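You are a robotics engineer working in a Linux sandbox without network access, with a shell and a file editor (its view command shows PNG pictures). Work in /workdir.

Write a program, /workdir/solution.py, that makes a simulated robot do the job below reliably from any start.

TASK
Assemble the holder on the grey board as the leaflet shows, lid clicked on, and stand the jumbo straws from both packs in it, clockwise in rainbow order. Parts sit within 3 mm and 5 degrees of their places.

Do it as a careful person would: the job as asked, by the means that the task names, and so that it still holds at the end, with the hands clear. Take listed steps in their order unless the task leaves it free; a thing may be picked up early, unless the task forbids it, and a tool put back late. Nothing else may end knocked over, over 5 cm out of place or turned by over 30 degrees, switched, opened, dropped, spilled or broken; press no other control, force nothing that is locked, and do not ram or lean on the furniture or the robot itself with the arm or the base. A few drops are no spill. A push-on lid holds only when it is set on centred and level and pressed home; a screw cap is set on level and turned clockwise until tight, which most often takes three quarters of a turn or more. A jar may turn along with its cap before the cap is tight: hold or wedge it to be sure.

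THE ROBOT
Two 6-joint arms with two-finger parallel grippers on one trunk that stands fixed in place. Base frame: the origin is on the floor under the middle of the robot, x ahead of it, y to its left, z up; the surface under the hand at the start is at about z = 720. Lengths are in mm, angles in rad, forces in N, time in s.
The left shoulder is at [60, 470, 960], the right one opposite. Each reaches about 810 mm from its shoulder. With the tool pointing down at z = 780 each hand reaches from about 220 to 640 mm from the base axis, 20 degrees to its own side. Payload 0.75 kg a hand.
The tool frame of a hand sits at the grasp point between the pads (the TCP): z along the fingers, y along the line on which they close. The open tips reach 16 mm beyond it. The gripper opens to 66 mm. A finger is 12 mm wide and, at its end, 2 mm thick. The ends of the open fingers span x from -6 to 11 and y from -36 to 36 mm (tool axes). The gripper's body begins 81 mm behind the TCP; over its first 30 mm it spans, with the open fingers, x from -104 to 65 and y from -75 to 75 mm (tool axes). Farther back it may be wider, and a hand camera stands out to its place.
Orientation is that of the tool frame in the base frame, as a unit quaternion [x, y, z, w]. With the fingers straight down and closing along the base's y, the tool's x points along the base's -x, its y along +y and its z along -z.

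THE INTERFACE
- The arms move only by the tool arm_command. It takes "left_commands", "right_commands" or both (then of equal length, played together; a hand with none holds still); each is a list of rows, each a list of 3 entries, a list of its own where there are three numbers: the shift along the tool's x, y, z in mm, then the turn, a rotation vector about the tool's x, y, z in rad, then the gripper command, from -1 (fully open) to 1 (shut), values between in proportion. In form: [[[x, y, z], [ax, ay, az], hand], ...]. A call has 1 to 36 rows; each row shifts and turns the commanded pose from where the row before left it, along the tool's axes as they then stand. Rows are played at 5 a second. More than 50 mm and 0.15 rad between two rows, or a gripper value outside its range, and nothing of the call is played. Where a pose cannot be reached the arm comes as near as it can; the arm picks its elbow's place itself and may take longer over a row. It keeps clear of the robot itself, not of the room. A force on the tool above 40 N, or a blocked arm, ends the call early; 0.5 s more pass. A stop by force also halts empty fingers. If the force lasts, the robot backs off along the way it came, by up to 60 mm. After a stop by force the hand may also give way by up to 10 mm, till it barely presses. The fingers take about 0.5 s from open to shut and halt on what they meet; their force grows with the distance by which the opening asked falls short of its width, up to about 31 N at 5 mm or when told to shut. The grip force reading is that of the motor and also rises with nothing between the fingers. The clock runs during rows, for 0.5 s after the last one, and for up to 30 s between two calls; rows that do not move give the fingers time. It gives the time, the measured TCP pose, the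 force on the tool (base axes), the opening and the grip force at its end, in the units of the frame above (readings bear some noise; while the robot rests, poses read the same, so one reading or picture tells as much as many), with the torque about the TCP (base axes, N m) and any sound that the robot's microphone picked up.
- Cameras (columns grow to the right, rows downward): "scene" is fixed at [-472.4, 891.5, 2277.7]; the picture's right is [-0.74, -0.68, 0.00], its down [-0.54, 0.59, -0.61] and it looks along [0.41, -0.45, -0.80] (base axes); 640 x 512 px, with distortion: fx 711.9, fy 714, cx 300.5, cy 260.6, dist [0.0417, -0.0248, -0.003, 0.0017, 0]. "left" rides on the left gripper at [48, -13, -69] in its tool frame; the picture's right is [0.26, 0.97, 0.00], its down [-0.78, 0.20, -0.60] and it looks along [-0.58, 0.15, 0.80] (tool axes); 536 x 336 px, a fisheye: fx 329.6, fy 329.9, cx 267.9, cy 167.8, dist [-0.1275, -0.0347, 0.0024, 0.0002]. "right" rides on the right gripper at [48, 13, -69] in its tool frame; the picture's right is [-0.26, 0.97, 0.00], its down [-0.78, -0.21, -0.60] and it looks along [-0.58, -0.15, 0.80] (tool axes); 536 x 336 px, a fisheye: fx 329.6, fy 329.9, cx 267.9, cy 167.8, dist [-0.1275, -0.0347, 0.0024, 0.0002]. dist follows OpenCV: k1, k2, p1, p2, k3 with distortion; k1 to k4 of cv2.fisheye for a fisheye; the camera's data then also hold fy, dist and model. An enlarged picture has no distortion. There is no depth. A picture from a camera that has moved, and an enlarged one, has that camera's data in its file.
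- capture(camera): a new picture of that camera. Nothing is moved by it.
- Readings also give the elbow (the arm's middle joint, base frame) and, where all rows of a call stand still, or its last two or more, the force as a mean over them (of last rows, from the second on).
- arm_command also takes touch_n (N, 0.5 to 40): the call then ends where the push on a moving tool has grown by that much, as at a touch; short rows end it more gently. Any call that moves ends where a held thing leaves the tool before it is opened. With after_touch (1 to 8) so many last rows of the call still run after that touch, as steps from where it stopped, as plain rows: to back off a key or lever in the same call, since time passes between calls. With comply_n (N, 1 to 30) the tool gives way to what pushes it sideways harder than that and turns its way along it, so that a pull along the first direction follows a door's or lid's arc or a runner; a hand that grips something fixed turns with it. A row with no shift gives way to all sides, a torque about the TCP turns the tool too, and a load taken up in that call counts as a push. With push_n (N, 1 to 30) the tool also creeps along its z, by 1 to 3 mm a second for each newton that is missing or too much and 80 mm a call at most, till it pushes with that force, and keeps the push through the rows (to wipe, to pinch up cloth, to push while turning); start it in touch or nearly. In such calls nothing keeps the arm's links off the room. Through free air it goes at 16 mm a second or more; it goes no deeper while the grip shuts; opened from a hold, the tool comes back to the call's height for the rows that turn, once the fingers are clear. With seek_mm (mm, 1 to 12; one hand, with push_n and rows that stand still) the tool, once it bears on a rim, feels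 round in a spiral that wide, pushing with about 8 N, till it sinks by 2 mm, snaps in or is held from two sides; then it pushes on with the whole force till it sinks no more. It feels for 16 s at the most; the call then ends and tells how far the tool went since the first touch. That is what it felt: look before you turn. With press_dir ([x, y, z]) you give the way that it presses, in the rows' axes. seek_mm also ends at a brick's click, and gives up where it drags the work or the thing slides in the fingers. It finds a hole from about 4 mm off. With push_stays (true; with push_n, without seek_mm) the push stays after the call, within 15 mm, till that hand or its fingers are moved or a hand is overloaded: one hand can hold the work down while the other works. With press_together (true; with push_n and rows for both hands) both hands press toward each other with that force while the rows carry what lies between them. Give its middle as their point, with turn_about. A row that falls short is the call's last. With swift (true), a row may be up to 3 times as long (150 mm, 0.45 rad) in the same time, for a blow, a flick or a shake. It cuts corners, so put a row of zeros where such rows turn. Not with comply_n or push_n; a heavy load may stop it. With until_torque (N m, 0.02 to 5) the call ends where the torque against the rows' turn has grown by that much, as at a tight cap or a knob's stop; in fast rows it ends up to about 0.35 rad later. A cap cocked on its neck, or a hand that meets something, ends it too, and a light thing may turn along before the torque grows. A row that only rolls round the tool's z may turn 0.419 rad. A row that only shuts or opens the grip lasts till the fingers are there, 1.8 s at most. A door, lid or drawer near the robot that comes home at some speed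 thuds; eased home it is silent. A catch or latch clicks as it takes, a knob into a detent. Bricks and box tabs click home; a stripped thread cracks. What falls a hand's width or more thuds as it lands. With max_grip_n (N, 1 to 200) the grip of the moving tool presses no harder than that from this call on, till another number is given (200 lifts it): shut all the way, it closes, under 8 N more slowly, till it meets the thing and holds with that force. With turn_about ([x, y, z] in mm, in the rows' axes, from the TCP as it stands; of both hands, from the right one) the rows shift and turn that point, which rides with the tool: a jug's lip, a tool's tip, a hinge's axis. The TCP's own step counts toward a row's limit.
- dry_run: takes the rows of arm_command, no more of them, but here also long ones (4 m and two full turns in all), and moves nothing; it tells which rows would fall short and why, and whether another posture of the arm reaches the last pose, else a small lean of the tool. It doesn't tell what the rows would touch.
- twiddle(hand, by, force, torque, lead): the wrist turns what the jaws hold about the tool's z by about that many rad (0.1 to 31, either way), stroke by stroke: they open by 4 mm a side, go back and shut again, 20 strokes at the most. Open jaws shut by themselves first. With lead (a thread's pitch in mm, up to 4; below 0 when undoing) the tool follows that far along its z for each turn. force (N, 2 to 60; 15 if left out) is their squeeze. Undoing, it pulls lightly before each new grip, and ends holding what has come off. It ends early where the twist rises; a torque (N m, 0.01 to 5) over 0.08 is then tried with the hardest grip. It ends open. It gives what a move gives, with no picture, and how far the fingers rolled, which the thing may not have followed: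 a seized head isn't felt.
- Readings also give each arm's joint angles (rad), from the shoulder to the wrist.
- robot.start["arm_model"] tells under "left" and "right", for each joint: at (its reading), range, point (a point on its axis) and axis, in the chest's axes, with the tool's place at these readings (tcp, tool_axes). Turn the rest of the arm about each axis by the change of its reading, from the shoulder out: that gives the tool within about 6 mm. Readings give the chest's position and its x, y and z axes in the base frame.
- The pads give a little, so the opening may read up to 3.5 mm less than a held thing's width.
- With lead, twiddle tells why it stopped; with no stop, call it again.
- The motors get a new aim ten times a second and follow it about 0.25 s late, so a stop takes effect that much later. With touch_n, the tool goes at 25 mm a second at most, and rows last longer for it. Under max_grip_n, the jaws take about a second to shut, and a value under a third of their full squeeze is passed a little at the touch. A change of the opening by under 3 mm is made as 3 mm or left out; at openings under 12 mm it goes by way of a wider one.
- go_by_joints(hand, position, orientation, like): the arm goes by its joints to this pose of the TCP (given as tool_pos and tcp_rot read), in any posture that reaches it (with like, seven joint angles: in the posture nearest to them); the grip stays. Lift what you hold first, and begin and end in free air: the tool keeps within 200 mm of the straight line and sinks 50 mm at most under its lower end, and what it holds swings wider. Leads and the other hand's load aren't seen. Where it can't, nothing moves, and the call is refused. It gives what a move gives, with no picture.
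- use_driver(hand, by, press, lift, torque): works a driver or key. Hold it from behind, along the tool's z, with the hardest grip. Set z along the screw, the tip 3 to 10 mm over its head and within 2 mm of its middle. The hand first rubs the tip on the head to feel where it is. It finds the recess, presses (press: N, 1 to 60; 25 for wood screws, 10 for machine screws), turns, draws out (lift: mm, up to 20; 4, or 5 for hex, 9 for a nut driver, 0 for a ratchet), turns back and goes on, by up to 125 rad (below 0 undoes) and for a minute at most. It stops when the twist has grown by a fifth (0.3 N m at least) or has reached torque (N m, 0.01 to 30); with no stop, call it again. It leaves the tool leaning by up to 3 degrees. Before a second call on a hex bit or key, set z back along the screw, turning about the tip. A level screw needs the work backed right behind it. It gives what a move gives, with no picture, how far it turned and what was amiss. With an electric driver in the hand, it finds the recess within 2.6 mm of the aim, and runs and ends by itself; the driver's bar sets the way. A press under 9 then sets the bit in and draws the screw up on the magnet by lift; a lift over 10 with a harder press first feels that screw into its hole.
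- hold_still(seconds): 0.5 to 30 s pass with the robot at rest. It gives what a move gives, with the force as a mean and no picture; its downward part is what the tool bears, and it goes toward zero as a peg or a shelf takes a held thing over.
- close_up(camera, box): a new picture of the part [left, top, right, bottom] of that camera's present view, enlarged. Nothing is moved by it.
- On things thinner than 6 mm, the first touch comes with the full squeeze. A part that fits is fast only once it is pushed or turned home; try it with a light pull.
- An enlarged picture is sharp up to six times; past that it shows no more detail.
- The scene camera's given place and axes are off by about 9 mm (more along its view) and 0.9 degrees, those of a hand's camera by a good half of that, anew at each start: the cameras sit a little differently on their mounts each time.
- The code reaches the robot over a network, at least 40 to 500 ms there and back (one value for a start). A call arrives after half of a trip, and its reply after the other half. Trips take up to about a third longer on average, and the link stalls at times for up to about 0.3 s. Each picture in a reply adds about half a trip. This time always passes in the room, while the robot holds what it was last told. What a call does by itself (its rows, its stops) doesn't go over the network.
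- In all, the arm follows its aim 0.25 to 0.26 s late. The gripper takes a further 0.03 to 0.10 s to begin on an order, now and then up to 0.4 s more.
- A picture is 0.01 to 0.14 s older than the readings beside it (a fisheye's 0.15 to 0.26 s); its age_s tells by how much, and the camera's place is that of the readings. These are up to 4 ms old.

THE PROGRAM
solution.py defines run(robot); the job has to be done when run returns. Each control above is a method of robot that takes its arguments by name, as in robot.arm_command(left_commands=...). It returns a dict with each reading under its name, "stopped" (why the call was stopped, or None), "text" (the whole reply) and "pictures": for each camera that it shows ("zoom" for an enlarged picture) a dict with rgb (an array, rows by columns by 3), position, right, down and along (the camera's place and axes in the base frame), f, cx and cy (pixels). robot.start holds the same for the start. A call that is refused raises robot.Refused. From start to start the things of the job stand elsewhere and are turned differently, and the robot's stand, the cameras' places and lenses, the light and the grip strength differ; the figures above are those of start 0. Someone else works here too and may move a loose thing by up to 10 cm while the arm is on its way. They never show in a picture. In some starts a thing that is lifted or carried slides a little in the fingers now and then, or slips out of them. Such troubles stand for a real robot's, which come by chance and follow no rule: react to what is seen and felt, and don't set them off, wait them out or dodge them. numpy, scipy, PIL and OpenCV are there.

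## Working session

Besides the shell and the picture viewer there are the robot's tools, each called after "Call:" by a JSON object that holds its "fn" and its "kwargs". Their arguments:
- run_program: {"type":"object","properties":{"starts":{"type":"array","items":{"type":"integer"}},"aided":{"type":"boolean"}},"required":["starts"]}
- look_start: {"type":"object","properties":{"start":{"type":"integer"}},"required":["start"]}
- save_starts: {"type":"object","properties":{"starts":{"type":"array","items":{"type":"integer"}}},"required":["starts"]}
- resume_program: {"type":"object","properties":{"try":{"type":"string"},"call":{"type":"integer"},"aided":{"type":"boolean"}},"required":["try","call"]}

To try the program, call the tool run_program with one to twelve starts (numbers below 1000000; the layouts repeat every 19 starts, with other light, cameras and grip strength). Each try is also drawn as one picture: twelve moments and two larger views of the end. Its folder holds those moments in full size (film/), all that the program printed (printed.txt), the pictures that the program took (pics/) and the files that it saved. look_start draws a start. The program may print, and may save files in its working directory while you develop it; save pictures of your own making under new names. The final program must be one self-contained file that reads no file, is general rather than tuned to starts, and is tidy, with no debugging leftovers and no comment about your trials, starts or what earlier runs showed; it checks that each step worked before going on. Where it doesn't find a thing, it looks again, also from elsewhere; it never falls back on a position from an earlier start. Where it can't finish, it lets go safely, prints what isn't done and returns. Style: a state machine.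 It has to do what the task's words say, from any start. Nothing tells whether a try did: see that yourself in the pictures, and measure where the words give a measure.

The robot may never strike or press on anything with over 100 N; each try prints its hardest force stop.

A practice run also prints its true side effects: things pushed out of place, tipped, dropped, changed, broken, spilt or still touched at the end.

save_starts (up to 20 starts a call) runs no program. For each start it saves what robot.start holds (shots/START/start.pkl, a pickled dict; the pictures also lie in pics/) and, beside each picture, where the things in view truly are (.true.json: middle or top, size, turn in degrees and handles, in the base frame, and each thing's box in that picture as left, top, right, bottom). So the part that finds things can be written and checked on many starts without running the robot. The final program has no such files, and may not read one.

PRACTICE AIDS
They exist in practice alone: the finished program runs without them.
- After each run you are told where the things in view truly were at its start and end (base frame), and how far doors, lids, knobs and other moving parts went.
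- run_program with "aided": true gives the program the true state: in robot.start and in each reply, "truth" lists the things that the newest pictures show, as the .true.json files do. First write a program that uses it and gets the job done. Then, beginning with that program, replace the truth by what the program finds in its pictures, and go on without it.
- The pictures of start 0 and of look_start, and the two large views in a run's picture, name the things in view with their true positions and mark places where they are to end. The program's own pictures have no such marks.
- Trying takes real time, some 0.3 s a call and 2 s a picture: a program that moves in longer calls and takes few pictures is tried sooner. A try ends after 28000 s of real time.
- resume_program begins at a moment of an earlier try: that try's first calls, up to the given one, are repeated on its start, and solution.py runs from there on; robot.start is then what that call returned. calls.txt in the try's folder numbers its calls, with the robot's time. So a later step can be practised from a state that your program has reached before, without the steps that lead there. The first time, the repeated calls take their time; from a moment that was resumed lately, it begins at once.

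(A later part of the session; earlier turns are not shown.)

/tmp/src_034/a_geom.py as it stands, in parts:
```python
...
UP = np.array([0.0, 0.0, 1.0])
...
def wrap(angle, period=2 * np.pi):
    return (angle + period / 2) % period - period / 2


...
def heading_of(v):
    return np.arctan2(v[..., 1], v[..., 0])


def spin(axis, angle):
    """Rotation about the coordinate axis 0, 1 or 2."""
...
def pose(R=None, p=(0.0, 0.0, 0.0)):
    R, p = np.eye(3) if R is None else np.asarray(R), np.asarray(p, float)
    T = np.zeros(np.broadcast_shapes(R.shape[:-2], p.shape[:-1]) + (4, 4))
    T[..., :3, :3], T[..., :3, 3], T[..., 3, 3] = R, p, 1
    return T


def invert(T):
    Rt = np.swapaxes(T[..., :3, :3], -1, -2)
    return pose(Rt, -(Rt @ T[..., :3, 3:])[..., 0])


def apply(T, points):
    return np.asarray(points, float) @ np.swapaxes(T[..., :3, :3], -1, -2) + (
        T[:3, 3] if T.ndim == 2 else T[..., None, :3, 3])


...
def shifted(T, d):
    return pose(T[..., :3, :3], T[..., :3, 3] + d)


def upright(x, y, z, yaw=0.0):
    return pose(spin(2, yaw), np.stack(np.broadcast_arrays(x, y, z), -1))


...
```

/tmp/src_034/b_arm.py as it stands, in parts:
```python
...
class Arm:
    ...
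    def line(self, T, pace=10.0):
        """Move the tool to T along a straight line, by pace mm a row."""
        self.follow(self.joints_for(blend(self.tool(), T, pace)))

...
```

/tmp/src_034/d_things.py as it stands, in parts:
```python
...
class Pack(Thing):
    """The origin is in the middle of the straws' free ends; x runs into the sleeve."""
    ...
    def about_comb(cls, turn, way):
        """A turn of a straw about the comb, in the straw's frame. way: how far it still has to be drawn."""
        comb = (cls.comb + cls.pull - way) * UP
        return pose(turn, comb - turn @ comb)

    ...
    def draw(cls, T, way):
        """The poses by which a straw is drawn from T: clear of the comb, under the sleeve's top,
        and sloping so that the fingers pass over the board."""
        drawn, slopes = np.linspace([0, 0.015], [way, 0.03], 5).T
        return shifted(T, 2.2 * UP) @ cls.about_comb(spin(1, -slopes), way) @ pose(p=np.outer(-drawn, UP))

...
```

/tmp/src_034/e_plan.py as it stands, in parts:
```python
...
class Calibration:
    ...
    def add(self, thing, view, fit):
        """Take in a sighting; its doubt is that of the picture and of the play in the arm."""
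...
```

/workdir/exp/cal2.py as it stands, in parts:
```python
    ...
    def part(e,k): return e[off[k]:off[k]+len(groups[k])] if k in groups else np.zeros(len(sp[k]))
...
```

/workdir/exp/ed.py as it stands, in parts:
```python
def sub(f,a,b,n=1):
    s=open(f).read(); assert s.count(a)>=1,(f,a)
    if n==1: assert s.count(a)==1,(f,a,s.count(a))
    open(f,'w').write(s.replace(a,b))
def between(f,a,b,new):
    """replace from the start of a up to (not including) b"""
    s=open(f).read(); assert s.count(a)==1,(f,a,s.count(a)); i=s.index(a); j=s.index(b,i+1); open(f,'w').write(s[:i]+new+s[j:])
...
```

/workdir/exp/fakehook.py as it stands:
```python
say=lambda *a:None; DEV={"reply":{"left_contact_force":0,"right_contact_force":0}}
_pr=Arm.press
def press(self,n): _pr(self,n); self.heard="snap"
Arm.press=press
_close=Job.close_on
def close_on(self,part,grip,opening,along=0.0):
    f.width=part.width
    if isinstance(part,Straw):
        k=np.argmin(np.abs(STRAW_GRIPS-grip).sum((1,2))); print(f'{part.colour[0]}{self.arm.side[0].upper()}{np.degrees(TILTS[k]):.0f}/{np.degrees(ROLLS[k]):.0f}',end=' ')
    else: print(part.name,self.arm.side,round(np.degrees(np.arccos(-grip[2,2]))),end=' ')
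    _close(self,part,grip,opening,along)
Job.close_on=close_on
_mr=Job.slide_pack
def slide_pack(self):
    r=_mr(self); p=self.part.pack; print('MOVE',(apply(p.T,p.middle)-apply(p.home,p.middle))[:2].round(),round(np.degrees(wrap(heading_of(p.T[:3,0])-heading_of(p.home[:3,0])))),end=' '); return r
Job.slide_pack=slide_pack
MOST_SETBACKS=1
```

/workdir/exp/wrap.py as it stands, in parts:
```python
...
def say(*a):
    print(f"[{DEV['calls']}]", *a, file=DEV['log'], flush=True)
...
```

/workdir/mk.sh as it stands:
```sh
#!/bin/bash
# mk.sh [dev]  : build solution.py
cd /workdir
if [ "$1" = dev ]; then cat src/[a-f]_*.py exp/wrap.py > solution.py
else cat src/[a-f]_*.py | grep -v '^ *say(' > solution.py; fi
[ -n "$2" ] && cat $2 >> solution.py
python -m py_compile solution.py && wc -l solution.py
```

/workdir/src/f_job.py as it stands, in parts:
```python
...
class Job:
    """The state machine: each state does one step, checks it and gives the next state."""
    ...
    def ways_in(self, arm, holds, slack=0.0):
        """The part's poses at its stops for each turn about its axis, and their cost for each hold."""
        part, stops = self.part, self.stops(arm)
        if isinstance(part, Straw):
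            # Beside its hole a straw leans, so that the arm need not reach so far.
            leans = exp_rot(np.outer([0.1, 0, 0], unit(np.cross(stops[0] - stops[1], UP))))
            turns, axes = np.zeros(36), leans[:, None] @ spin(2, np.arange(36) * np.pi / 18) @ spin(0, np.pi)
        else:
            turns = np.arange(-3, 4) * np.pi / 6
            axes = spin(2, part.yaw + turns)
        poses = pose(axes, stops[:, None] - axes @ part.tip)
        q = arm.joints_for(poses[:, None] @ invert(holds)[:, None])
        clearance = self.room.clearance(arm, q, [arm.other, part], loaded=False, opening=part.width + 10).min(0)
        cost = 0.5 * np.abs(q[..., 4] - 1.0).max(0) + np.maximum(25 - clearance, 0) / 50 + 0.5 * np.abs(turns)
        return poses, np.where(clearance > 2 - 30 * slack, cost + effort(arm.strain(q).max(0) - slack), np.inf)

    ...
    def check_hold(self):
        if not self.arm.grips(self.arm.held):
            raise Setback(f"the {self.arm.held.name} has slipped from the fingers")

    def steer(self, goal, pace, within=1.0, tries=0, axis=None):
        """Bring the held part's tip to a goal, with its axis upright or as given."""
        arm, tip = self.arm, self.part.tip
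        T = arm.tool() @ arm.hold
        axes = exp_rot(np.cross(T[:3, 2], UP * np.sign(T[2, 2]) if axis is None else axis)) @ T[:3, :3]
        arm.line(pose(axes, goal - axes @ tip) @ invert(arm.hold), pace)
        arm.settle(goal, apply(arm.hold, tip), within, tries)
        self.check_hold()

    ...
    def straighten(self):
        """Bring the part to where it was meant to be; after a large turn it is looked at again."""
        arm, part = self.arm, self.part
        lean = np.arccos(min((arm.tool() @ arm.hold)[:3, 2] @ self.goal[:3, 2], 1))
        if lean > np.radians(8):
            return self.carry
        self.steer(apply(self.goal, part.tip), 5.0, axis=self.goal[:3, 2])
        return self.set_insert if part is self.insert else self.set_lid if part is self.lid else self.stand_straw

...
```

```bash
cd /workdir && sed -n 310,321p src/f_job.py && python - <<'EOF'
import sys; sys.path.insert(0,'exp')
from ed import *
sub(J,'''    def steer(self, goal, pace, within=1.0, tries=0, axis=None):
        """Bring the held part's tip to a goal, with its axis upright or as given."""''','''    def steer(self, goal, pace, within=1.0, tries=0):
        """Bring the held part's tip to a goal, with its axis upright."""''')
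sub(J,'''UP * np.sign(T[2, 2]) if axis is None else axis))''','''UP * np.sign(T[2, 2])))''')
sub(J,'''        self.steer(apply(self.goal, part.tip), 5.0, axis=self.goal[:3, 2])
''','''        arm.line(self.goal @ invert(arm.hold), 5.0)
        self.check_hold()
''')
sub(J,'''np.maximum(25 - clearance, 0) / 50 + 0.5 * np.abs(turns)''','''np.maximum(25 - clearance, 0) / 50 + 2 * np.abs(turns)''')
EOF
sed -i 's/def close_on(self,part,grip,opening,along=0.0):/def close_on(self,part,grip,opening,along=0.0,**kw):/' exp/fakehook.py
cat >> exp/fakehook.py <<'EOF'
_st=Job.straighten
def straighten(self):
    if not isinstance(self.part,Straw): print('turn',round(np.degrees(wrap(heading_of(self.goal[:3,0])-self.part.yaw))),end=' ')
    return _st(self)
Job.straighten=straighten
EOF
timeout 570 ./fk.sh | cut -c1-260
```

```text
            raise Setback(f"the {self.arm.held.name} has slipped from the fingers")

    def steer(self, goal, pace, within=1.0, tries=0, axis=None):
        """Bring the held part's tip to a goal, with its axis upright or as given."""
        arm, tip = self.arm, self.part.tip
        T = arm.tool() @ arm.hold
        axes = exp_rot(np.cross(T[:3, 2], UP * np.sign(T[2, 2]) if axis is None else axis)) @ T[:3, :3]
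        arm.line(pose(axes, goal - axes @ tip) @ invert(arm.hold), pace)
        arm.settle(goal, apply(arm.hold, tip), within, tries)
        self.check_hold()

    def pull(self, stops):
insert right 30 turn 0 lid left 5 turn 0 rL0/0 gR10/0 MOVE [-30. -30.] 28 .oL0/0 oR15/14 ..gL0/0 .bL15/0 .pL15/0 .MOVE [-30. -20.] 24 pR15/14 Done.	1 795  34 s
insert left 40 turn 0 lid left 10 turn 0 rL15/0 gR0/0 MOVE [-30. -30.] 28 .oL10/0 oR0/14 .yR20/14 gL10/0 .bL10/0 ..pR15/14 Done.	13 784  33 s
insert left 10 turn 0 lid left 0 turn 0 ..MOVE [-40.   0.] 24 ..MOVE [-10.   0.] -8 .oR15/0 yL20/14 ..gR20/-14 bL20/-14 ...Done.	0 798  39 s
insert left 30 turn 0 lid left 5 turn 0 rL10/0 .oL0/0 oR10/14 .yR15/0 gL0/0 .bL10/0 ..pR20/14 Done.	2 758  25 s
insert right 0 turn 0 lid left 0 turn 0 .rR0/0 oL20/-14 .MOVE [-30. -20.] 24 ....gR15/-14 .MOVE [-20.   0.] -8 ....Done.	3 796  33 s
insert right 15 turn 0 lid left 30 turn 0 rL0/-14 rR15/0 .MOVE [-20.  30.] -20 oL10/0 .MOVE [-20. -20.] 16 .....bL20/-14 ...Done.	4 798  29 s
insert right 20 turn 0 lid left 0 turn 0 ....MOVE [-20. -30.] 20 .........Done.	5 780  28 s
insert right 0 turn 0 lid left 0 turn 0 ..MOVE [-30. -20.] 20 ..MOVE [-10.  20.] -12 ..MOVE [-40. -20.] 28 oR20/14 yL20/14 ...MOVE [-30. -20.] 20 .bL20/-14 ..pR20/14 Done.	6 840  53 s
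insert right 10 turn 0 lid left 25 turn 0 rL10/0 .oL10/-14 oR20/14 yL15/0 .gL0/0 ..MOVE [-20.  30.] -16 ....Done.	7 778  24 s
insert left 10 turn 0 lid left 0 turn 0 .rR10/0 ..MOVE [-20. -20.] 24 .........Done.	8 773  30 s
insert right 0 turn 0 lid left 20 turn 0 rL0/0 .MOVE [-30. -20.] 24 ..MOVE [-20.  30.] -16 ..MOVE [-50. -30.] 32 .....bL20/-14 ..pR15/0 MOVE [-30. -20.] 24 pR15/0 MOVE [-30. -20.] 24 .Done.	12 850  50 s
insert right 0 turn 0 lid left 0 turn 0 .rR10/-14 .MOVE [-20.   0.] -12 ..yL20/14 ...MOVE [ 0. -0.] -16 .bL20/-14 ..pR20/14 Done.	9 804  35 s
insert left 0 turn 0 lid left 0 turn 0 .MOVE [-10.  10.] -12 .rR10/0 oL20/-14 .MOVE [-20. -40.] 24 .yL20/14 ...MOVE [-20. -30.] 16 gR20/-14 pL25/0 MOVE [-10.  30.] -20 bL20/-14 .pL20/14 pR20/14 Done.	10 843  51 s
insert right 0 turn 0 lid left 0 turn 0 .MOVE [-20.  20.] -20 .rR10/0 oL15/0 .MOVE [-30. -30.] 16 .yL20/14 ...MOVE [-10. -30.] 8 gR20/-14 bL15/0 MOVE [-30.  20.] -24 bL20/-14 .pL20/14 pR20/14 Done.	11 842  52 s
insert right 0 turn 0 lid left 20 turn 0 ..oL20/-14 .MOVE [-40. -10.] 24 ...gL15/0 ..MOVE [-10.  10.] -8 bL15/0 ...Done.	14 797  32 s
insert right 25 turn 0 lid left 10 turn 0 rL20/-14 ..MOVE [-20.  20.] -16 ..MOVE [-20. -20.] 20 .....bL20/-14 ...Done.	15 795  34 s
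insert right 0 turn 0 lid right 5 turn 0 .MOVE [-20.   0.] -20 .rR10/-14 ..MOVE [-20. -30.] 16 .yL10/14 ...MOVE [-10. -30.] 8 gR20/-14 .MOVE [-30.  10.] -24 ..pL10/14 .Done.	16 843  51 s
insert right 20 turn 0 lid left 15 turn 0 rL15/-14 rR15/0 .MOVE [-30.  20.] -16 ..MOVE [-20. -30.] 20 .....bL10/0 ...Done.	17 792  30 s
insert left 0 turn 0 lid left 0 turn 0 .rR0/0 ..MOVE [-20. -30.] 20 .yL20/14 ...MOVE [-20. -30.] 12 gR20/-14 bL20/-14 ...Done.	18 800  35 s
```

```bash
cd /workdir && cat > exp/x_rub.py <<'EOF'
_ds = Job.draw_straw
_draw = Pack.draw.__func__
RUBBED = set(); RNG = np.random.default_rng(1)
def draw_straw(self):
    first = self.part.name not in RUBBED; RUBBED.add(self.part.name)
    if first:
        rise, begin = RNG.choice([5.5, 7, 8.5, -3.5]), RNG.choice([0, 2, 3, 3, 4])
        say('  RUB', rise, begin)
        Pack.draw = classmethod(lambda cls, T, way: shifted(_draw(cls, T, way), np.outer((np.arange(5) >= begin) * (rise if rise > 0 else rise - np.arange(5) * 0.5), UP)))
    try: return _ds(self)
    finally: Pack.draw = classmethod(_draw)
Job.draw_straw = draw_straw
EOF
./mk.sh dev exp/x_rub.py
```

```text
2011 solution.py
```

Call:
{"fn": "run_program", "kwargs": {"starts": [108,109,105,106], "aided": true}}

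```text
start 108: the program ran to its end; ended at 2346 s after 1306 calls; force stops 0; side effects: none; picture: runs/039_start108/film.png
truly, at the start (base frame, mm): straw holder middle [509.0, 66.0, 778.0], turned -92.0 degrees; drain insert middle [505.0, -69.0, 770.0], turned -92.0 degrees; jumbo straw middle [448.0, 427.0, 737.0], turned 82.0 degrees; jumbo straw middle [475.0, 423.0, 737.0], turned 82.0 degrees; jumbo straw middle [503.0, 419.0, 737.0], turned 82.0 degrees; jumbo straw middle [531.0, 416.0, 737.0], turned 82.0 degrees; jumbo straw middle [559.0, 412.0, 737.0], turned 82.0 degrees; jumbo straw middle [586.0, 408.0, 737.0], turned 82.0 degrees; jumbo straw middle [503.0, -277.0, 737.0], turned -107.0 degrees; jumbo straw middle [530.0, -285.0, 737.0], turned -107.0 degrees; jumbo straw middle [557.0, -293.0, 737.0], turned -107.0 degrees; jumbo straw middle [583.0, -301.0, 737.0], turned -107.0 degrees; jumbo straw middle [610.0, -309.0, 737.0], turned -107.0 degrees; jumbo straw middle [637.0, -317.0, 737.0], turned -107.0 degrees; holder lid middle [513.0, 203.0, 746.0], turned -92.0 degrees; straw pack middle [520.0, 437.0, 735.0], turned -98.0 degrees
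truly, at the end (base frame, mm): straw holder middle [508.0, 66.0, 778.0], turned -92.0 degrees; drain insert middle [507.0, 65.0, 775.0], turned -88.0 degrees; jumbo straw middle [490.0, 35.0, 844.0], turned 59.0 degrees; jumbo straw middle [527.0, 97.0, 844.0], turned -81.0 degrees; jumbo straw middle [544.0, 66.0, 844.0], turned -81.0 degrees; jumbo straw middle [471.0, 67.0, 844.0], turned -81.0 degrees; jumbo straw middle [526.0, 35.0, 844.0], turned -61.0 degrees; jumbo straw middle [491.0, 97.0, 844.0], turned -72.0 degrees; jumbo straw middle [477.0, 85.0, 844.0], turned 92.0 degrees; jumbo straw middle [538.0, 47.0, 844.0], turned 69.0 degrees; jumbo straw middle [509.0, 101.0, 844.0], turned -30.0 degrees; jumbo straw middle [476.0, 49.0, 844.0], turned 110.0 degrees; jumbo straw middle [540.0, 83.0, 844.0], turned 42.0 degrees; jumbo straw middle [508.0, 31.0, 844.0], turned 19.0 degrees; holder lid middle [508.0, 66.0, 844.0], turned -91.0 degrees; straw pack middle [500.0, 426.0, 735.0], turned -85.0 degrees
Setback: the orange straw of the left pack sticks in it
Setback: the orange straw of the left pack sticks in it
Setback: the orange straw of the left pack sticks in it
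Setback: the yellow straw of the left pack sticks in it
Setback: the green straw of the right pack sticks in it
Setback: the blue straw of the left pack sticks in it
Setback: the blue straw of the right pack sticks in it
Setback: the blue straw of the right pack sticks in it
Setback: the blue straw of the right pack sticks in it
Setback: the blue straw of the right pack is not seen where it lay
Done.
calls 1306 pictures 182 time 1805

start 109: the program ran to its end; ended at 2642 s after 1178 calls; force stops 0; side effects: none; picture: runs/039_start109/film.png
truly, at the start (base frame, mm): straw holder middle [412.0, -51.0, 778.0], turned -89.0 degrees; drain insert middle [414.0, -186.0, 770.0], turned -89.0 degrees; jumbo straw middle [360.0, 322.0, 737.0], turned 92.0 degrees; jumbo straw middle [388.0, 322.0, 737.0], turned 92.0 degrees; jumbo straw middle [416.0, 323.0, 737.0], turned 92.0 degrees; jumbo straw middle [444.0, 324.0, 737.0], turned 92.0 degrees; jumbo straw middle [472.0, 325.0, 737.0], turned 92.0 degrees; jumbo straw middle [500.0, 326.0, 737.0], turned 92.0 degrees; jumbo straw middle [452.0, -420.0, 737.0], turned -84.0 degrees; jumbo straw middle [480.0, -417.0, 737.0], turned -84.0 degrees; jumbo straw middle [507.0, -414.0, 737.0], turned -84.0 degrees; jumbo straw middle [535.0, -411.0, 737.0], turned -84.0 degrees; jumbo straw middle [563.0, -409.0, 737.0], turned -84.0 degrees; jumbo straw middle [591.0, -406.0, 737.0], turned -84.0 degrees; holder lid middle [411.0, 86.0, 746.0], turned -89.0 degrees; parts board middle [412.0, -51.0, 723.0], turned -89.0 degrees
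truly, at the end (base frame, mm): straw holder middle [412.0, -52.0, 778.0], turned -90.0 degrees; drain insert middle [412.0, -53.0, 775.0], turned -89.0 degrees; jumbo straw middle [395.0, -83.0, 844.0], turned 11.0 degrees; jumbo straw middle [429.0, -21.0, 844.0], turned 21.0 degrees; jumbo straw middle [448.0, -51.0, 844.0], turned -9.0 degrees; jumbo straw middle [375.0, -52.0, 844.0], turned -99.0 degrees; jumbo straw middle [430.0, -82.0, 844.0], turned -100.0 degrees; jumbo straw middle [393.0, -22.0, 844.0], turned -99.0 degrees; jumbo straw middle [381.0, -34.0, 844.0], turned -19.0 degrees; jumbo straw middle [443.0, -70.0, 844.0], turned 91.0 degrees; jumbo straw middle [411.0, -17.0, 844.0], turned 118.0 degrees; jumbo straw middle [382.0, -71.0, 844.0], turned 11.0 degrees; jumbo straw middle [443.0, -34.0, 844.0], turned 91.0 degrees; jumbo straw middle [412.0, -89.0, 844.0], turned 2.0 degrees; holder lid middle [412.0, -52.0, 844.0], turned -89.0 degrees; straw pack middle [420.0, 379.0, 735.0], turned -99.0 degrees
Setback: the red straw of the left pack sticks in it
Setback: the red straw of the left pack is no longer where it was
Setback: the orange straw of the left pack sticks in it
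Setback: the yellow straw of the left pack sticks in it
Setback: the green straw of the left pack sticks in it
Setback: the green straw of the right pack sticks in it
Setback: the blue straw of the left pack sticks in it
Setback: the blue straw of the right pack sticks in it
Setback: the purple straw of the right pack does not go into its hole
Done.
calls 1178 pictures 182 time 2002

start 105: the program ran to its end; ended at 2746 s after 1272 calls; force stops 0; side effects: none; picture: runs/039_start105/film.png
truly, at the start (base frame, mm): straw holder middle [297.0, 86.0, 778.0], turned -89.0 degrees; drain insert middle [300.0, -49.0, 770.0], turned -89.0 degrees; jumbo straw middle [284.0, 426.0, 737.0], turned 99.0 degrees; jumbo straw middle [312.0, 430.0, 737.0], turned 99.0 degrees; jumbo straw middle [339.0, 435.0, 737.0], turned 99.0 degrees; jumbo straw middle [367.0, 439.0, 737.0], turned 99.0 degrees; jumbo straw middle [395.0, 444.0, 737.0], turned 99.0 degrees; jumbo straw middle [422.0, 448.0, 737.0], turned 99.0 degrees; jumbo straw middle [310.0, -232.0, 737.0], turned -95.0 degrees; jumbo straw middle [338.0, -235.0, 737.0], turned -95.0 degrees; jumbo straw middle [366.0, -238.0, 737.0], turned -95.0 degrees; jumbo straw middle [394.0, -240.0, 737.0], turned -95.0 degrees; jumbo straw middle [422.0, -243.0, 737.0], turned -95.0 degrees; jumbo straw middle [449.0, -246.0, 737.0], turned -95.0 degrees; holder lid middle [295.0, 223.0, 746.0], turned -89.0 degrees; straw holder leaflet middle [525.0, 100.0, 853.0], turned -90.0 degrees
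truly, at the end (base frame, mm): straw holder middle [298.0, 86.0, 778.0], turned -89.0 degrees; drain insert middle [298.0, 87.0, 775.0], turned -89.0 degrees; jumbo straw middle [279.0, 55.0, 844.0], turned -18.0 degrees; jumbo straw middle [315.0, 117.0, 844.0], turned -89.0 degrees; jumbo straw middle [333.0, 86.0, 844.0], turned -90.0 degrees; jumbo straw middle [262.0, 86.0, 844.0], turned -100.0 degrees; jumbo straw middle [315.0, 55.0, 844.0], turned -68.0 degrees; jumbo straw middle [280.0, 118.0, 844.0], turned -90.0 degrees; jumbo straw middle [266.0, 104.0, 844.0], turned 111.0 degrees; jumbo straw middle [328.0, 67.0, 844.0], turned 110.0 degrees; jumbo straw middle [297.0, 121.0, 844.0], turned 110.0 degrees; jumbo straw middle [265.0, 68.0, 844.0], turned 111.0 degrees; jumbo straw middle [329.0, 103.0, 844.0], turned 110.0 degrees; jumbo straw middle [296.0, 49.0, 844.0], turned 119.0 degrees; holder lid middle [298.0, 86.0, 844.0], turned -90.0 degrees; straw pack middle [320.0, 470.0, 735.0], turned -79.0 degrees
Setback: the red straw of the left pack sticks in it
Setback: the orange straw of the left pack sticks in it
Setback: the yellow straw of the left pack sticks in it
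Setback: the yellow straw of the left pack sticks in it
Setback: the yellow straw of the left pack sticks in it
Setback: the yellow straw of the left pack sticks in it
Setback: the green straw of the right pack sticks in it
Setback: the blue straw of the left pack sticks in it
Setback: the blue straw of the right pack sticks in it
Setback: the blue straw of the right pack sticks in it
Done.
calls 1272 pictures 191 time 2117

start 106: the program ran to its end; ended at 1905 s after 1015 calls; force stops 0; side effects: none; picture: runs/039_start106/film.png
truly, at the start (base frame, mm): straw holder middle [298.0, -16.0, 778.0], turned -92.0 degrees; drain insert middle [292.0, -151.0, 770.0], turned -92.0 degrees; jumbo straw middle [278.0, 306.0, 737.0], turned 109.0 degrees; jumbo straw middle [304.0, 315.0, 737.0], turned 109.0 degrees; jumbo straw middle [331.0, 324.0, 737.0], turned 109.0 degrees; jumbo straw middle [357.0, 333.0, 737.0], turned 109.0 degrees; jumbo straw middle [384.0, 342.0, 737.0], turned 109.0 degrees; jumbo straw middle [410.0, 351.0, 737.0], turned 109.0 degrees; jumbo straw middle [285.0, -355.0, 737.0], turned -91.0 degrees; jumbo straw middle [313.0, -356.0, 737.0], turned -91.0 degrees; jumbo straw middle [341.0, -356.0, 737.0], turned -91.0 degrees; jumbo straw middle [369.0, -357.0, 737.0], turned -91.0 degrees; jumbo straw middle [397.0, -358.0, 737.0], turned -91.0 degrees; jumbo straw middle [425.0, -358.0, 737.0], turned -91.0 degrees; holder lid middle [303.0, 120.0, 746.0], turned -92.0 degrees; straw holder leaflet middle [525.0, 0.0, 853.0], turned -90.0 degrees
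truly, at the end (base frame, mm): straw holder middle [297.0, -16.0, 778.0], turned -92.0 degrees; drain insert middle [297.0, -15.0, 775.0], turned -92.0 degrees; jumbo straw middle [278.0, -47.0, 844.0], turned -61.0 degrees; jumbo straw middle [317.0, 14.0, 844.0], turned -101.0 degrees; jumbo straw middle [333.0, -17.0, 844.0], turned -100.0 degrees; jumbo straw middle [261.0, -15.0, 844.0], turned -110.0 degrees; jumbo straw middle [313.0, -48.0, 844.0], turned -145.0 degrees; jumbo straw middle [281.0, 15.0, 844.0], turned -121.0 degrees; jumbo straw middle [266.0, 4.0, 844.0], turned 149.0 degrees; jumbo straw middle [328.0, -36.0, 844.0], turned 90.0 degrees; jumbo straw middle [297.0, 20.0, 844.0], turned 109.0 degrees; jumbo straw middle [265.0, -34.0, 844.0], turned 101.0 degrees; jumbo straw middle [329.0, 0.0, 844.0], turned 120.0 degrees; jumbo straw middle [295.0, -52.0, 844.0], turned 99.0 degrees; holder lid middle [297.0, -16.0, 844.0], turned -92.0 degrees; straw pack middle [339.0, -430.0, 735.0], turned -93.0 degrees
Setback: the orange straw of the left pack sticks in it
Setback: the yellow straw of the left pack sticks in it
Setback: the green straw of the right pack sticks in it
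Setback: the blue straw of the left pack sticks in it
Setback: the blue straw of the right pack sticks in it
Done.
calls 1015 pictures 168 time 1495
```

```bash
cd /workdir; for s in 108 105; do echo "--- $s"; grep "RUB\|stayed\|SETBACK\|fit/lying\|== slide" runs/039_start$s/log.txt | cut -c1-125 | awk '!/fit\/lying/ || (++n%2==1)' | head -75; done
```

```text
--- 108
[209]   fit/lying_straw v[47] share 1.00 n 78 off [ 0.1 -0.   0.  -0.   0.1 -1.5]
[220]   RUB 7.0 3
[229]   stayed 1 [ 0.3 -0.4  0.3 -0.2 -1.4  0.7]
[262]   fit/lying_straw v[55] share 0.88 n 69 off [-0.1  0.  -0.  -0.  -1.4 -0.9]
[262] == slide_pack red straw of the right pack t=333
[290]   fit/lying_straw v[57] share 0.99 n 77 off [-0.1 -0.  -0.  -0.   0.7 -1.2]
[303]   RUB -3.5 4
[314]   stayed 1 [-0.6 -0.   0.3 -2.7  0.2  2.4]
[357]   fit/lying_straw v[67] share 0.96 n 76 off [-0.  -0.  -0.  -0.   0.2 -1.5]
[368]   RUB 5.5 0
[377]   stayed 1 [ -0.2   0.4  -7.1 -62.5  11.4  -0.2]
[381]   SETBACK the orange straw of the left pack sticks in it
[388]   fit/lying_straw v[70] share 0.95 n 74 off [-3.1 -0.   0.   0.  -2.4  0.8]
[410]   stayed 1 [  0.8  -0.5  -4.9 -56.   31.8   3. ]
[415]   SETBACK the orange straw of the left pack sticks in it
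[422]   fit/lying_straw v[73] share 0.91 n 71 off [-3.8 -0.  -0.  -0.   1.4 -0.5]
[441]   stayed 1 [  0.2   0.   -4.1 -73.6  22.3   0.6]
[445]   SETBACK the orange straw of the left pack sticks in it
[452]   fit/lying_straw v[76] share 1.00 n 78 off [-8.5  0.   0.  -0.  -5.6  0.4]
[474]   stayed 1 [  0.6  -0.3   4.1 -10.2  -1.9   2.4]
[479]   stayed 1 [ 0.7 -0.   3.9 -7.9 -3.5  0.4]
[511]   fit/lying_straw v[85] share 0.97 n 76 off [-0.4  0.  -0.  -0.  -0.4 -1. ]
[521]   RUB -3.5 4
[532]   stayed 1 [ 0.2  0.5  0.2 -7.3 -0.3  2.9]
[537]   stayed 1 [-0.3  0.1 -0.7 -2.4 -0.4  2.3]
[590]   fit/lying_straw v[96] share 0.95 n 75 off [ 0.2  0.   0.  -0.   0.8 -0.3]
[599]   RUB 5.5 2
[609]   stayed 1 [  0.2   0.1  15.8 -25.3 -27.2  -2.2]
[615]   SETBACK the yellow straw of the left pack sticks in it
[622]   fit/lying_straw v[99] share 0.94 n 74 off [ 0.3  0.  -0.  -0.  -0.1  1.4]
[644]   stayed 1 [-0.2 -0.2 -0.1  1.1 -1.8  1.2]
[681]   fit/lying_straw v[107] share 1.00 n 78 off [ 0.   0.   0.  -0.  -0.2 -1.3]
[694]   RUB -3.5 3
[705]   stayed 1 [-0.1  0.1  0.5 -2.7 -0.7  3.3]
[736]   fit/lying_straw v[115] share 0.85 n 66 off [-7.3  0.   0.  -0.  -1.5  1.2]
[746]   RUB 7.0 4
[756]   stayed 1 [ 0.5 -0.6  0.1 -1.7  0.3  1.4]
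[790]   fit/lying_straw v[123] share 0.86 n 56 off [ 2.2  0.  -0.  -0.   1.5 -0.7]
[803]   RUB 7.0 3
[812]   stayed 1 [ -1.4   0.3 -11.9 -29.1  24.2   4.4]
[816]   SETBACK the green straw of the right pack sticks in it
[823]   fit/lying_straw v[126] share 0.92 n 59 off [ 0.9 -0.   0.   0.  -0.2 -1.8]
[844]   stayed 1 [-0.1  0.2  0.1 -3.9  3.3  2.5]
[891]   fit/lying_straw v[134] share 0.92 n 69 off [-0.9 -0.  -0.  -0.  -0.2 -0.6]
[900]   RUB 8.5 3
[910]   stayed 1 [ -1.3  -0.8 -12.2 -26.2  25.5   0.6]
[915]   SETBACK the blue straw of the left pack sticks in it
[922]   fit/lying_straw v[137] share 0.79 n 62 off [ 0.7 -0.  -0.  -0.   1.7 -0.1]
[940]   stayed 1 [ 0.2 -0.5 -0.1 -1.6  0.9  2.4]
[996]   fit/lying_straw v[146] share 1.00 n 79 off [ 0.8  0.   0.  -0.   0.6 -1.7]
[1005]   RUB 5.5 0
[1016]   stayed 1 [ -0.2   0.1 -14.4 -93.4  28.9  -1.1]
[1021]   SETBACK the blue straw of the right pack sticks in it
[1028]   fit/lying_straw v[149] share 0.92 n 73 off [-0.2 -0.  -0.  -0.  -0.2 -1.7]
[1046]   stayed 1 [  -0.    -0.    -5.  -104.9   18.3    0.1]
[1054]   SETBACK the blue straw of the right pack sticks in it
[1061]   fit/lying_straw v[152] share 0.99 n 78 off [ 5.5 -0.   0.   0.   1.9 -1.5]
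[1080]   stayed 1 [   0.     0.   -12.6 -104.4   37.7    0.3]
[1084]   SETBACK the blue straw of the right pack sticks in it
[1091]   fit/lying_straw v[155] share 0.46 n 36 off [-9.6  0.   0.  -0.  -2.1 -0.2]
[1091]   SETBACK the blue straw of the right pack is not seen where it lay
[1099]   fit/lying_straw v[157] share 0.96 n 76 off [-0.  -0.  -0.  -0.1  0.1 -1.6]
[1117]   stayed 1 [-0.4 -0.1  0.2  0.9  2.3 -0.1]
[1168]   fit/lying_straw v[165] share 0.79 n 62 off [ 0.1 -0.  -0.  -0.   0.4 -0.9]
[1173]   RUB -3.5 3
[1183]   stayed 1 [-0.  -0.  -0.   7.   0.   0.5]
[1220] == slide_pack purple straw of the right pack t=1694
[1223]   fit/lying_straw v[174] share 0.95 n 74 off [ 0.2 -0.   0.  -0.1 -0.2 -1.1]
[1247]   fit/lying_straw v[176] share 0.86 n 67 off [-0.1 -0.  -0.   0.   0.2 -0.8]
[1256]   RUB -3.5 3
[1268]   stayed 1 [-0.1  0.   0.2 -3.1 -1.2 -0.5]
--- 105
[210]   fit/lying_straw v[48] share 0.82 n 65 off [ 0.  -0.  -0.  -0.   0.1 -1.9]
[218]   RUB 7.0 3
[227]   stayed 1 [  0.    0.4  11.4 -31.  -19.5  -0.2]
[231]   SETBACK the red straw of the left pack sticks in it
[238]   fit/lying_straw v[51] share 0.85 n 67 off [-2.5 -0.  -0.  -0.  -1.7 -0.5]
[256]   stayed 1 [-0.2  0.3  1.8 24.3  1.7 -2. ]
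[288]   fit/lying_straw v[59] share 0.91 n 71 off [-0.  -0.  -0.  -0.   0.  -1.9]
[296]   RUB -3.5 4
[305]   stayed 1 [ 0.3  0.6 -1.4  4.7 -2.  -3.3]
[340]   fit/lying_straw v[68] share 0.96 n 76 off [ 0.1 -0.   0.  -0.  -0.3  0.5]
[340] == slide_pack orange straw of the left pack t=524
[360]   fit/lying_straw v[70] share 0.94 n 73 off [ 0.1 -0.   0.  -0.   0.2 -2. ]
[368]   RUB 5.5 0
[379]   stayed 1 [ -0.5  -0.2  -6.9 -95.   17.4   1.7]
[383]   SETBACK the orange straw of the left pack sticks in it
[390]   fit/lying_straw v[73] share 0.99 n 78 off [-7.9 -0.   0.  -0.  -5.8 -0.3]
[411]   stayed 1 [ 0.   0.4  3.1  3.6  2.9 -0.7]
[446]   fit/lying_straw v[81] share 0.96 n 76 off [-0.  -0.   0.  -0.  -0.5 -0. ]
[446] == slide_pack orange straw of the right pack t=709
[467]   fit/lying_straw v[83] share 0.96 n 76 off [-0.   0.   0.  -0.   0.4 -1.3]
[478]   RUB -3.5 4
[488]   stayed 1 [ 0.1 -0.3 -1.4 -1.8 -2.7 -0.2]
[529]   fit/lying_straw v[92] share 0.87 n 55 off [ 0.4  0.   0.  -0.   0.8  0.9]
[537]   RUB 5.5 2
[548]   stayed 1 [  0.2  -0.4  16.9 -28.1 -24.9  -1.9]
[552]   SETBACK the yellow straw of the left pack sticks in it
[559]   fit/lying_straw v[95] share 0.91 n 60 off [-4.5 -0.   0.   0.  -1.9 -1.6]
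[580]   stayed 1 [  0.3   0.3  19.7 -21.2 -27.3   1. ]
[584]   SETBACK the yellow straw of the left pack sticks in it
[591]   fit/lying_straw v[98] share 0.91 n 41 off [-4.1 -0.   0.  -0.  -0.2 -1.1]
[609]   stayed 1 [ -0.   -0.1  22.  -21.5 -36.8  -0.7]
[613]   SETBACK the yellow straw of the left pack sticks in it
[620]   fit/lying_straw v[101] share 0.96 n 75 off [-3.3 -0.   0.  -0.  -2.2  0.2]
[641]   stayed 2 [ -0.1   0.1   7.4 -79.9  -8.1  -1.5]
[645]   SETBACK the yellow straw of the left pack sticks in it
[652]   fit/lying_straw v[105] share 1.00 n 43 off [-4.  -0.   0.  -0.  -1.1 -1.7]
[669]   stayed 1 [-0.  -0.4  1.8  5.2  5.2  0.2]
[699]   fit/lying_straw v[113] share 0.96 n 76 off [ 1.5 -0.  -0.  -0.   0.3 -1.4]
[707]   RUB -3.5 3
[716]   stayed 1 [ 0.2 -0.3 -1.2 -1.  -2.4 -1.6]
[752]   fit/lying_straw v[121] share 0.87 n 69 off [-3.1 -0.   0.  -0.  -1.4 -1.5]
[752] == slide_pack green straw of the left pack t=1277
[771]   fit/lying_straw v[123] share 0.90 n 71 off [-7.6 -0.  -0.   0.  -4.5  0.5]
[782]   RUB 7.0 4
[794]   stayed 1 [ 0.6 -0.4  2.7 -0.2  4.6  1.4]
[833]   fit/lying_straw v[132] share 0.97 n 69 off [-0.4 -0.  -0.  -0.  -0.3 -2.6]
[841]   RUB 7.0 3
[850]   stayed 1 [ -1.3  -0.4 -12.4 -27.6  17.6   0.3]
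[854]   SETBACK the green straw of the right pack sticks in it
[861]   fit/lying_straw v[135] share 0.94 n 74 off [-0.2 -0.   0.  -0.  -0.1 -2. ]
[861] == slide_pack green straw of the right pack t=1460
[880]   fit/lying_straw v[137] share 0.95 n 63 off [-0.3 -0.   0.   0.   0.  -1.2]
[900]   stayed 1 [ 0.9 -0.2 -1.1 -1.7 -2.8 -0.2]
[937]   fit/lying_straw v[145] share 0.99 n 78 off [ 0.2 -0.   0.  -0.   0.3 -1.9]
[947]   RUB 8.5 3
[956]   stayed 1 [ -0.6   0.2 -10.5 -19.5  22.2  -1.9]
[961]   SETBACK the blue straw of the left pack sticks in it
[968]   fit/lying_straw v[148] share 0.96 n 76 off [-0.2  0.   0.  -0.   0.4  0.3]
[986]   stayed 1 [ 0.8 -0.5  2.3 -4.2  3.   2.3]
[1020]   fit/lying_straw v[157] share 0.94 n 74 off [-2.2 -0.   0.  -0.  -2.1 -2.3]
[1030]   RUB 5.5 0
[1039]   stayed 1 [  0.2  -0.1  -8.  -90.   13.3   0.6]
[1043]   SETBACK the blue straw of the right pack sticks in it
[1050]   fit/lying_straw v[160] share 0.94 n 74 off [-5.  -0.  -0.  -0.  -2.3 -0.3]
[1068]   stayed 1 [  0.6   0.2  -3.9 -89.5  23.3   0.3]
[1072]   SETBACK the blue straw of the right pack sticks in it
[1079]   fit/lying_straw v[163] share 0.92 n 72 off [-5.3 -0.   0.  -0.  -1.9 -0.3]
[1097]   stayed 1 [ 0.8  0.  -1.9 -5.9 -0.1  0.4]
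[1102]   stayed 1 [ 0.8  0.2 -1.4 -3.8 -1.4 -0.5]
[1143]   fit/lying_straw v[173] share 0.97 n 77 off [ 0.4 -0.  -0.  -0.   0.5 -1.8]
[1143] == slide_pack purple straw of the left pack t=1927
[1164]   fit/lying_straw v[175] share 1.00 n 79 off [ 0.  -0.   0.  -0.   0.  -1.8]
[1175]   RUB -3.5 3
[1184]   stayed 1 [ 0.   0.   1.8  7.6  2.8 -0. ]
[1220]   fit/lying_straw v[184] share 0.95 n 75 off [ 0.6  0.   0.  -0.   0.3 -1.8]
```

```bash
cd /workdir && for s in 109 106; do grep "RUB\|stayed" runs/039_start$s/log.txt | grep -A1 "RUB -3.5" | cut -c1-90 | grep -v '^--' | paste - -; done; python - <<'EOF'
import sys; sys.path.insert(0,'exp')
from ed import *
between(D,'''        """The poses by which a straw is drawn from T:''','''
    def astray''','''        """The poses by which a straw is drawn from T: just clear of the comb, and sloping more and more,
        so that its tip stays well under the sleeve's top and the fingers pass over the board."""
        raised = shifted(T, np.outer([2.2, 2.2, 1.8, 1.4, 1.2], UP))
        sloping = cls.about_comb(spin(1, -np.array([0.015, 0.019, 0.03, 0.05, 0.065])), way)
        return raised @ sloping @ pose(p=np.outer(np.linspace(0, -way, 5), UP))
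''')
EOF
grep -n -A12 "def about_comb" src/d_things.py | head -30; ./mk.sh dev; timeout 560 ./fk.sh | sed 's/MOVE \[[^]]*\] [-0-9]*/M/g' | cut -c1-200
```

```text
[315]   RUB -3.5 4	[324]   stayed 1 [-0.  -0.1 -0.4 -1.5 -0.6 -0. ]
[478]   RUB -3.5 4	[488]   stayed 1 [-0.1 -0.2 -0.5 -2.   1.3 -0. ]
[629]   RUB -3.5 3	[638]   stayed 1 [-0.1 -0.  -0.6 -1.7  2.5  1. ]
[1041]   RUB -3.5 3	[1050]   stayed 1 [ 0.1 -0.1  0.1  3.6  3.   1.3]
[1106]   RUB -3.5 3	[1116]   stayed 1 [ 0.   0.  -0.9 -4.5  2.3 -0.2]
[261]   RUB -3.5 4	[270]   stayed 1 [ 0.  -0.3  0.  -0.6  1.4 -0.8]
[435]   RUB -3.5 4	[444]   stayed 1 [-0.1  0.8  0.2  5.3  1.4 -0.4]
[560]   RUB -3.5 3	[569]   stayed 1 [-0.1 -0.4  0.1 -0.3  0.8 -0.2]
[925]   RUB -3.5 3	[935]   stayed 1 [-0.  -0.  -0.9 -1.6  0.4  0.2]
[976]   RUB -3.5 3	[985]   stayed 1 [ 0.   0.   0.4  1.   0.3 -0.2]
280:    def about_comb(cls, turn, way):
281-        """A turn of a straw about the comb, in the straw's frame. way: how far it still has to be drawn."""
282-        comb = (cls.comb + cls.pull - way) * UP
283-        return pose(turn, comb - turn @ comb)
284-
285-    @classmethod
286-    def draw(cls, T, way):
287-        """The poses by which a straw is drawn from T: just clear of the comb, and sloping more and more,
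288-        so that its tip stays well under the sleeve's top and the fingers pass over the board."""
289-        raised = shifted(T, np.outer([2.2, 2.2, 1.8, 1.4, 1.2], UP))
290-        sloping = cls.about_comb(spin(1, -np.array([0.015, 0.019, 0.03, 0.05, 0.065])), way)
291-        return raised @ sloping @ pose(p=np.outer(np.linspace(0, -way, 5), UP))
292-
2000 solution.py
insert right 30 turn 0 lid left 5 turn 0 rL10/0 gR10/0 M .oL0/0 oR15/14 ..gL0/0 .bL15/0 ...M pR15/14 Done.	1 794  35 s
insert left 40 turn 0 lid left 10 turn 0 .gR0/0 M .oL10/0 oR10/14 .yR15/0 gL10/0 .bL10/0 ...M pR15/14 Done.	13 798  38 s
insert left 10 turn 0 lid left 0 turn 0 .rR0/0 .M ..M oR15/0 yL20/14 ..gR20/-14 bL20/-14 ...Done.	0 799  38 s
insert left 30 turn 0 lid left 5 turn 0 rL10/0 .oL0/0 oR15/14 .yR15/0 gL0/0 .bL10/0 ..pR20/14 Done.	2 758  25 s
insert right 0 turn 0 lid left 0 turn 0 .rR10/0 oL20/-14 .M ....gR20/-14 .M ....Done.	3 800  39 s
insert right 15 turn 0 lid left 30 turn 0 rL0/-14 ..M oL15/0 .M .....bL20/-14 ...Done.	4 798  30 s
insert right 20 turn 0 lid left 0 turn 0 ....M .........Done.	5 778  30 s
insert right 0 turn 0 lid left 0 turn 0 ..M ..M ..M oR20/14 yL20/14 ...M .bL20/-14 ..pR20/14 Done.	6 838  56 s
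insert right 10 turn 0 lid left 25 turn 0 rL10/0 .oL10/-14 oR20/14 ..gL0/0 ..M ....Done.	7 778  26 s
insert left 10 turn 0 lid left 0 turn 0 .rR15/0 ..M .........Done.	8 773  32 s
insert right 0 turn 0 lid left 20 turn 0 rL10/0 .M ..M ..M .....bL15/0 ..pR15/0 M pR15/0 M pR25/0 Done.	12 851  53 s
insert right 0 turn 0 lid left 0 turn 0 .rR10/-14 .M ..yL20/14 ...M .bL20/-14 ..pR20/14 Done.	9 800  37 s
insert left 0 turn 0 lid left 0 turn 0 rL0/0 rR15/0 .M ..M .yL10/14 ...M gR20/-14 .M ..pL20/14 M .pR20/14 Done.	10 858  54 s
insert right 0 turn 0 lid left 0 turn 0 rL15/0 M .rR10/0 oL10/0 .M .yL20/14 ...M gR20/-14 bL15/0 M bL20/-14 .pL20/14 pR20/14 Done.	11 840  56 s
insert right 0 turn 0 lid left 20 turn 0 ..oL20/-14 .M ......M bL15/0 ...Done.	14 799  32 s
insert right 25 turn 0 lid left 10 turn 0 rL20/-14 ..M ..M .....bL20/-14 ...Done.	15 797  34 s
insert right 0 turn 0 lid right 5 turn 0 .M .rR15/-14 ..M .yL10/14 ...M gR20/-14 .M ..pL15/14 .Done.	16 842  52 s
insert right 20 turn 0 lid left 15 turn 0 rL10/0 rR15/0 .M ..M .....bL10/0 ...Done.	17 793  31 s
insert left 0 turn 0 lid left 0 turn 0 .rR10/0 ..M .yL20/14 ...M gR15/-14 bL20/-14 ...Done.	18 803  36 s
```

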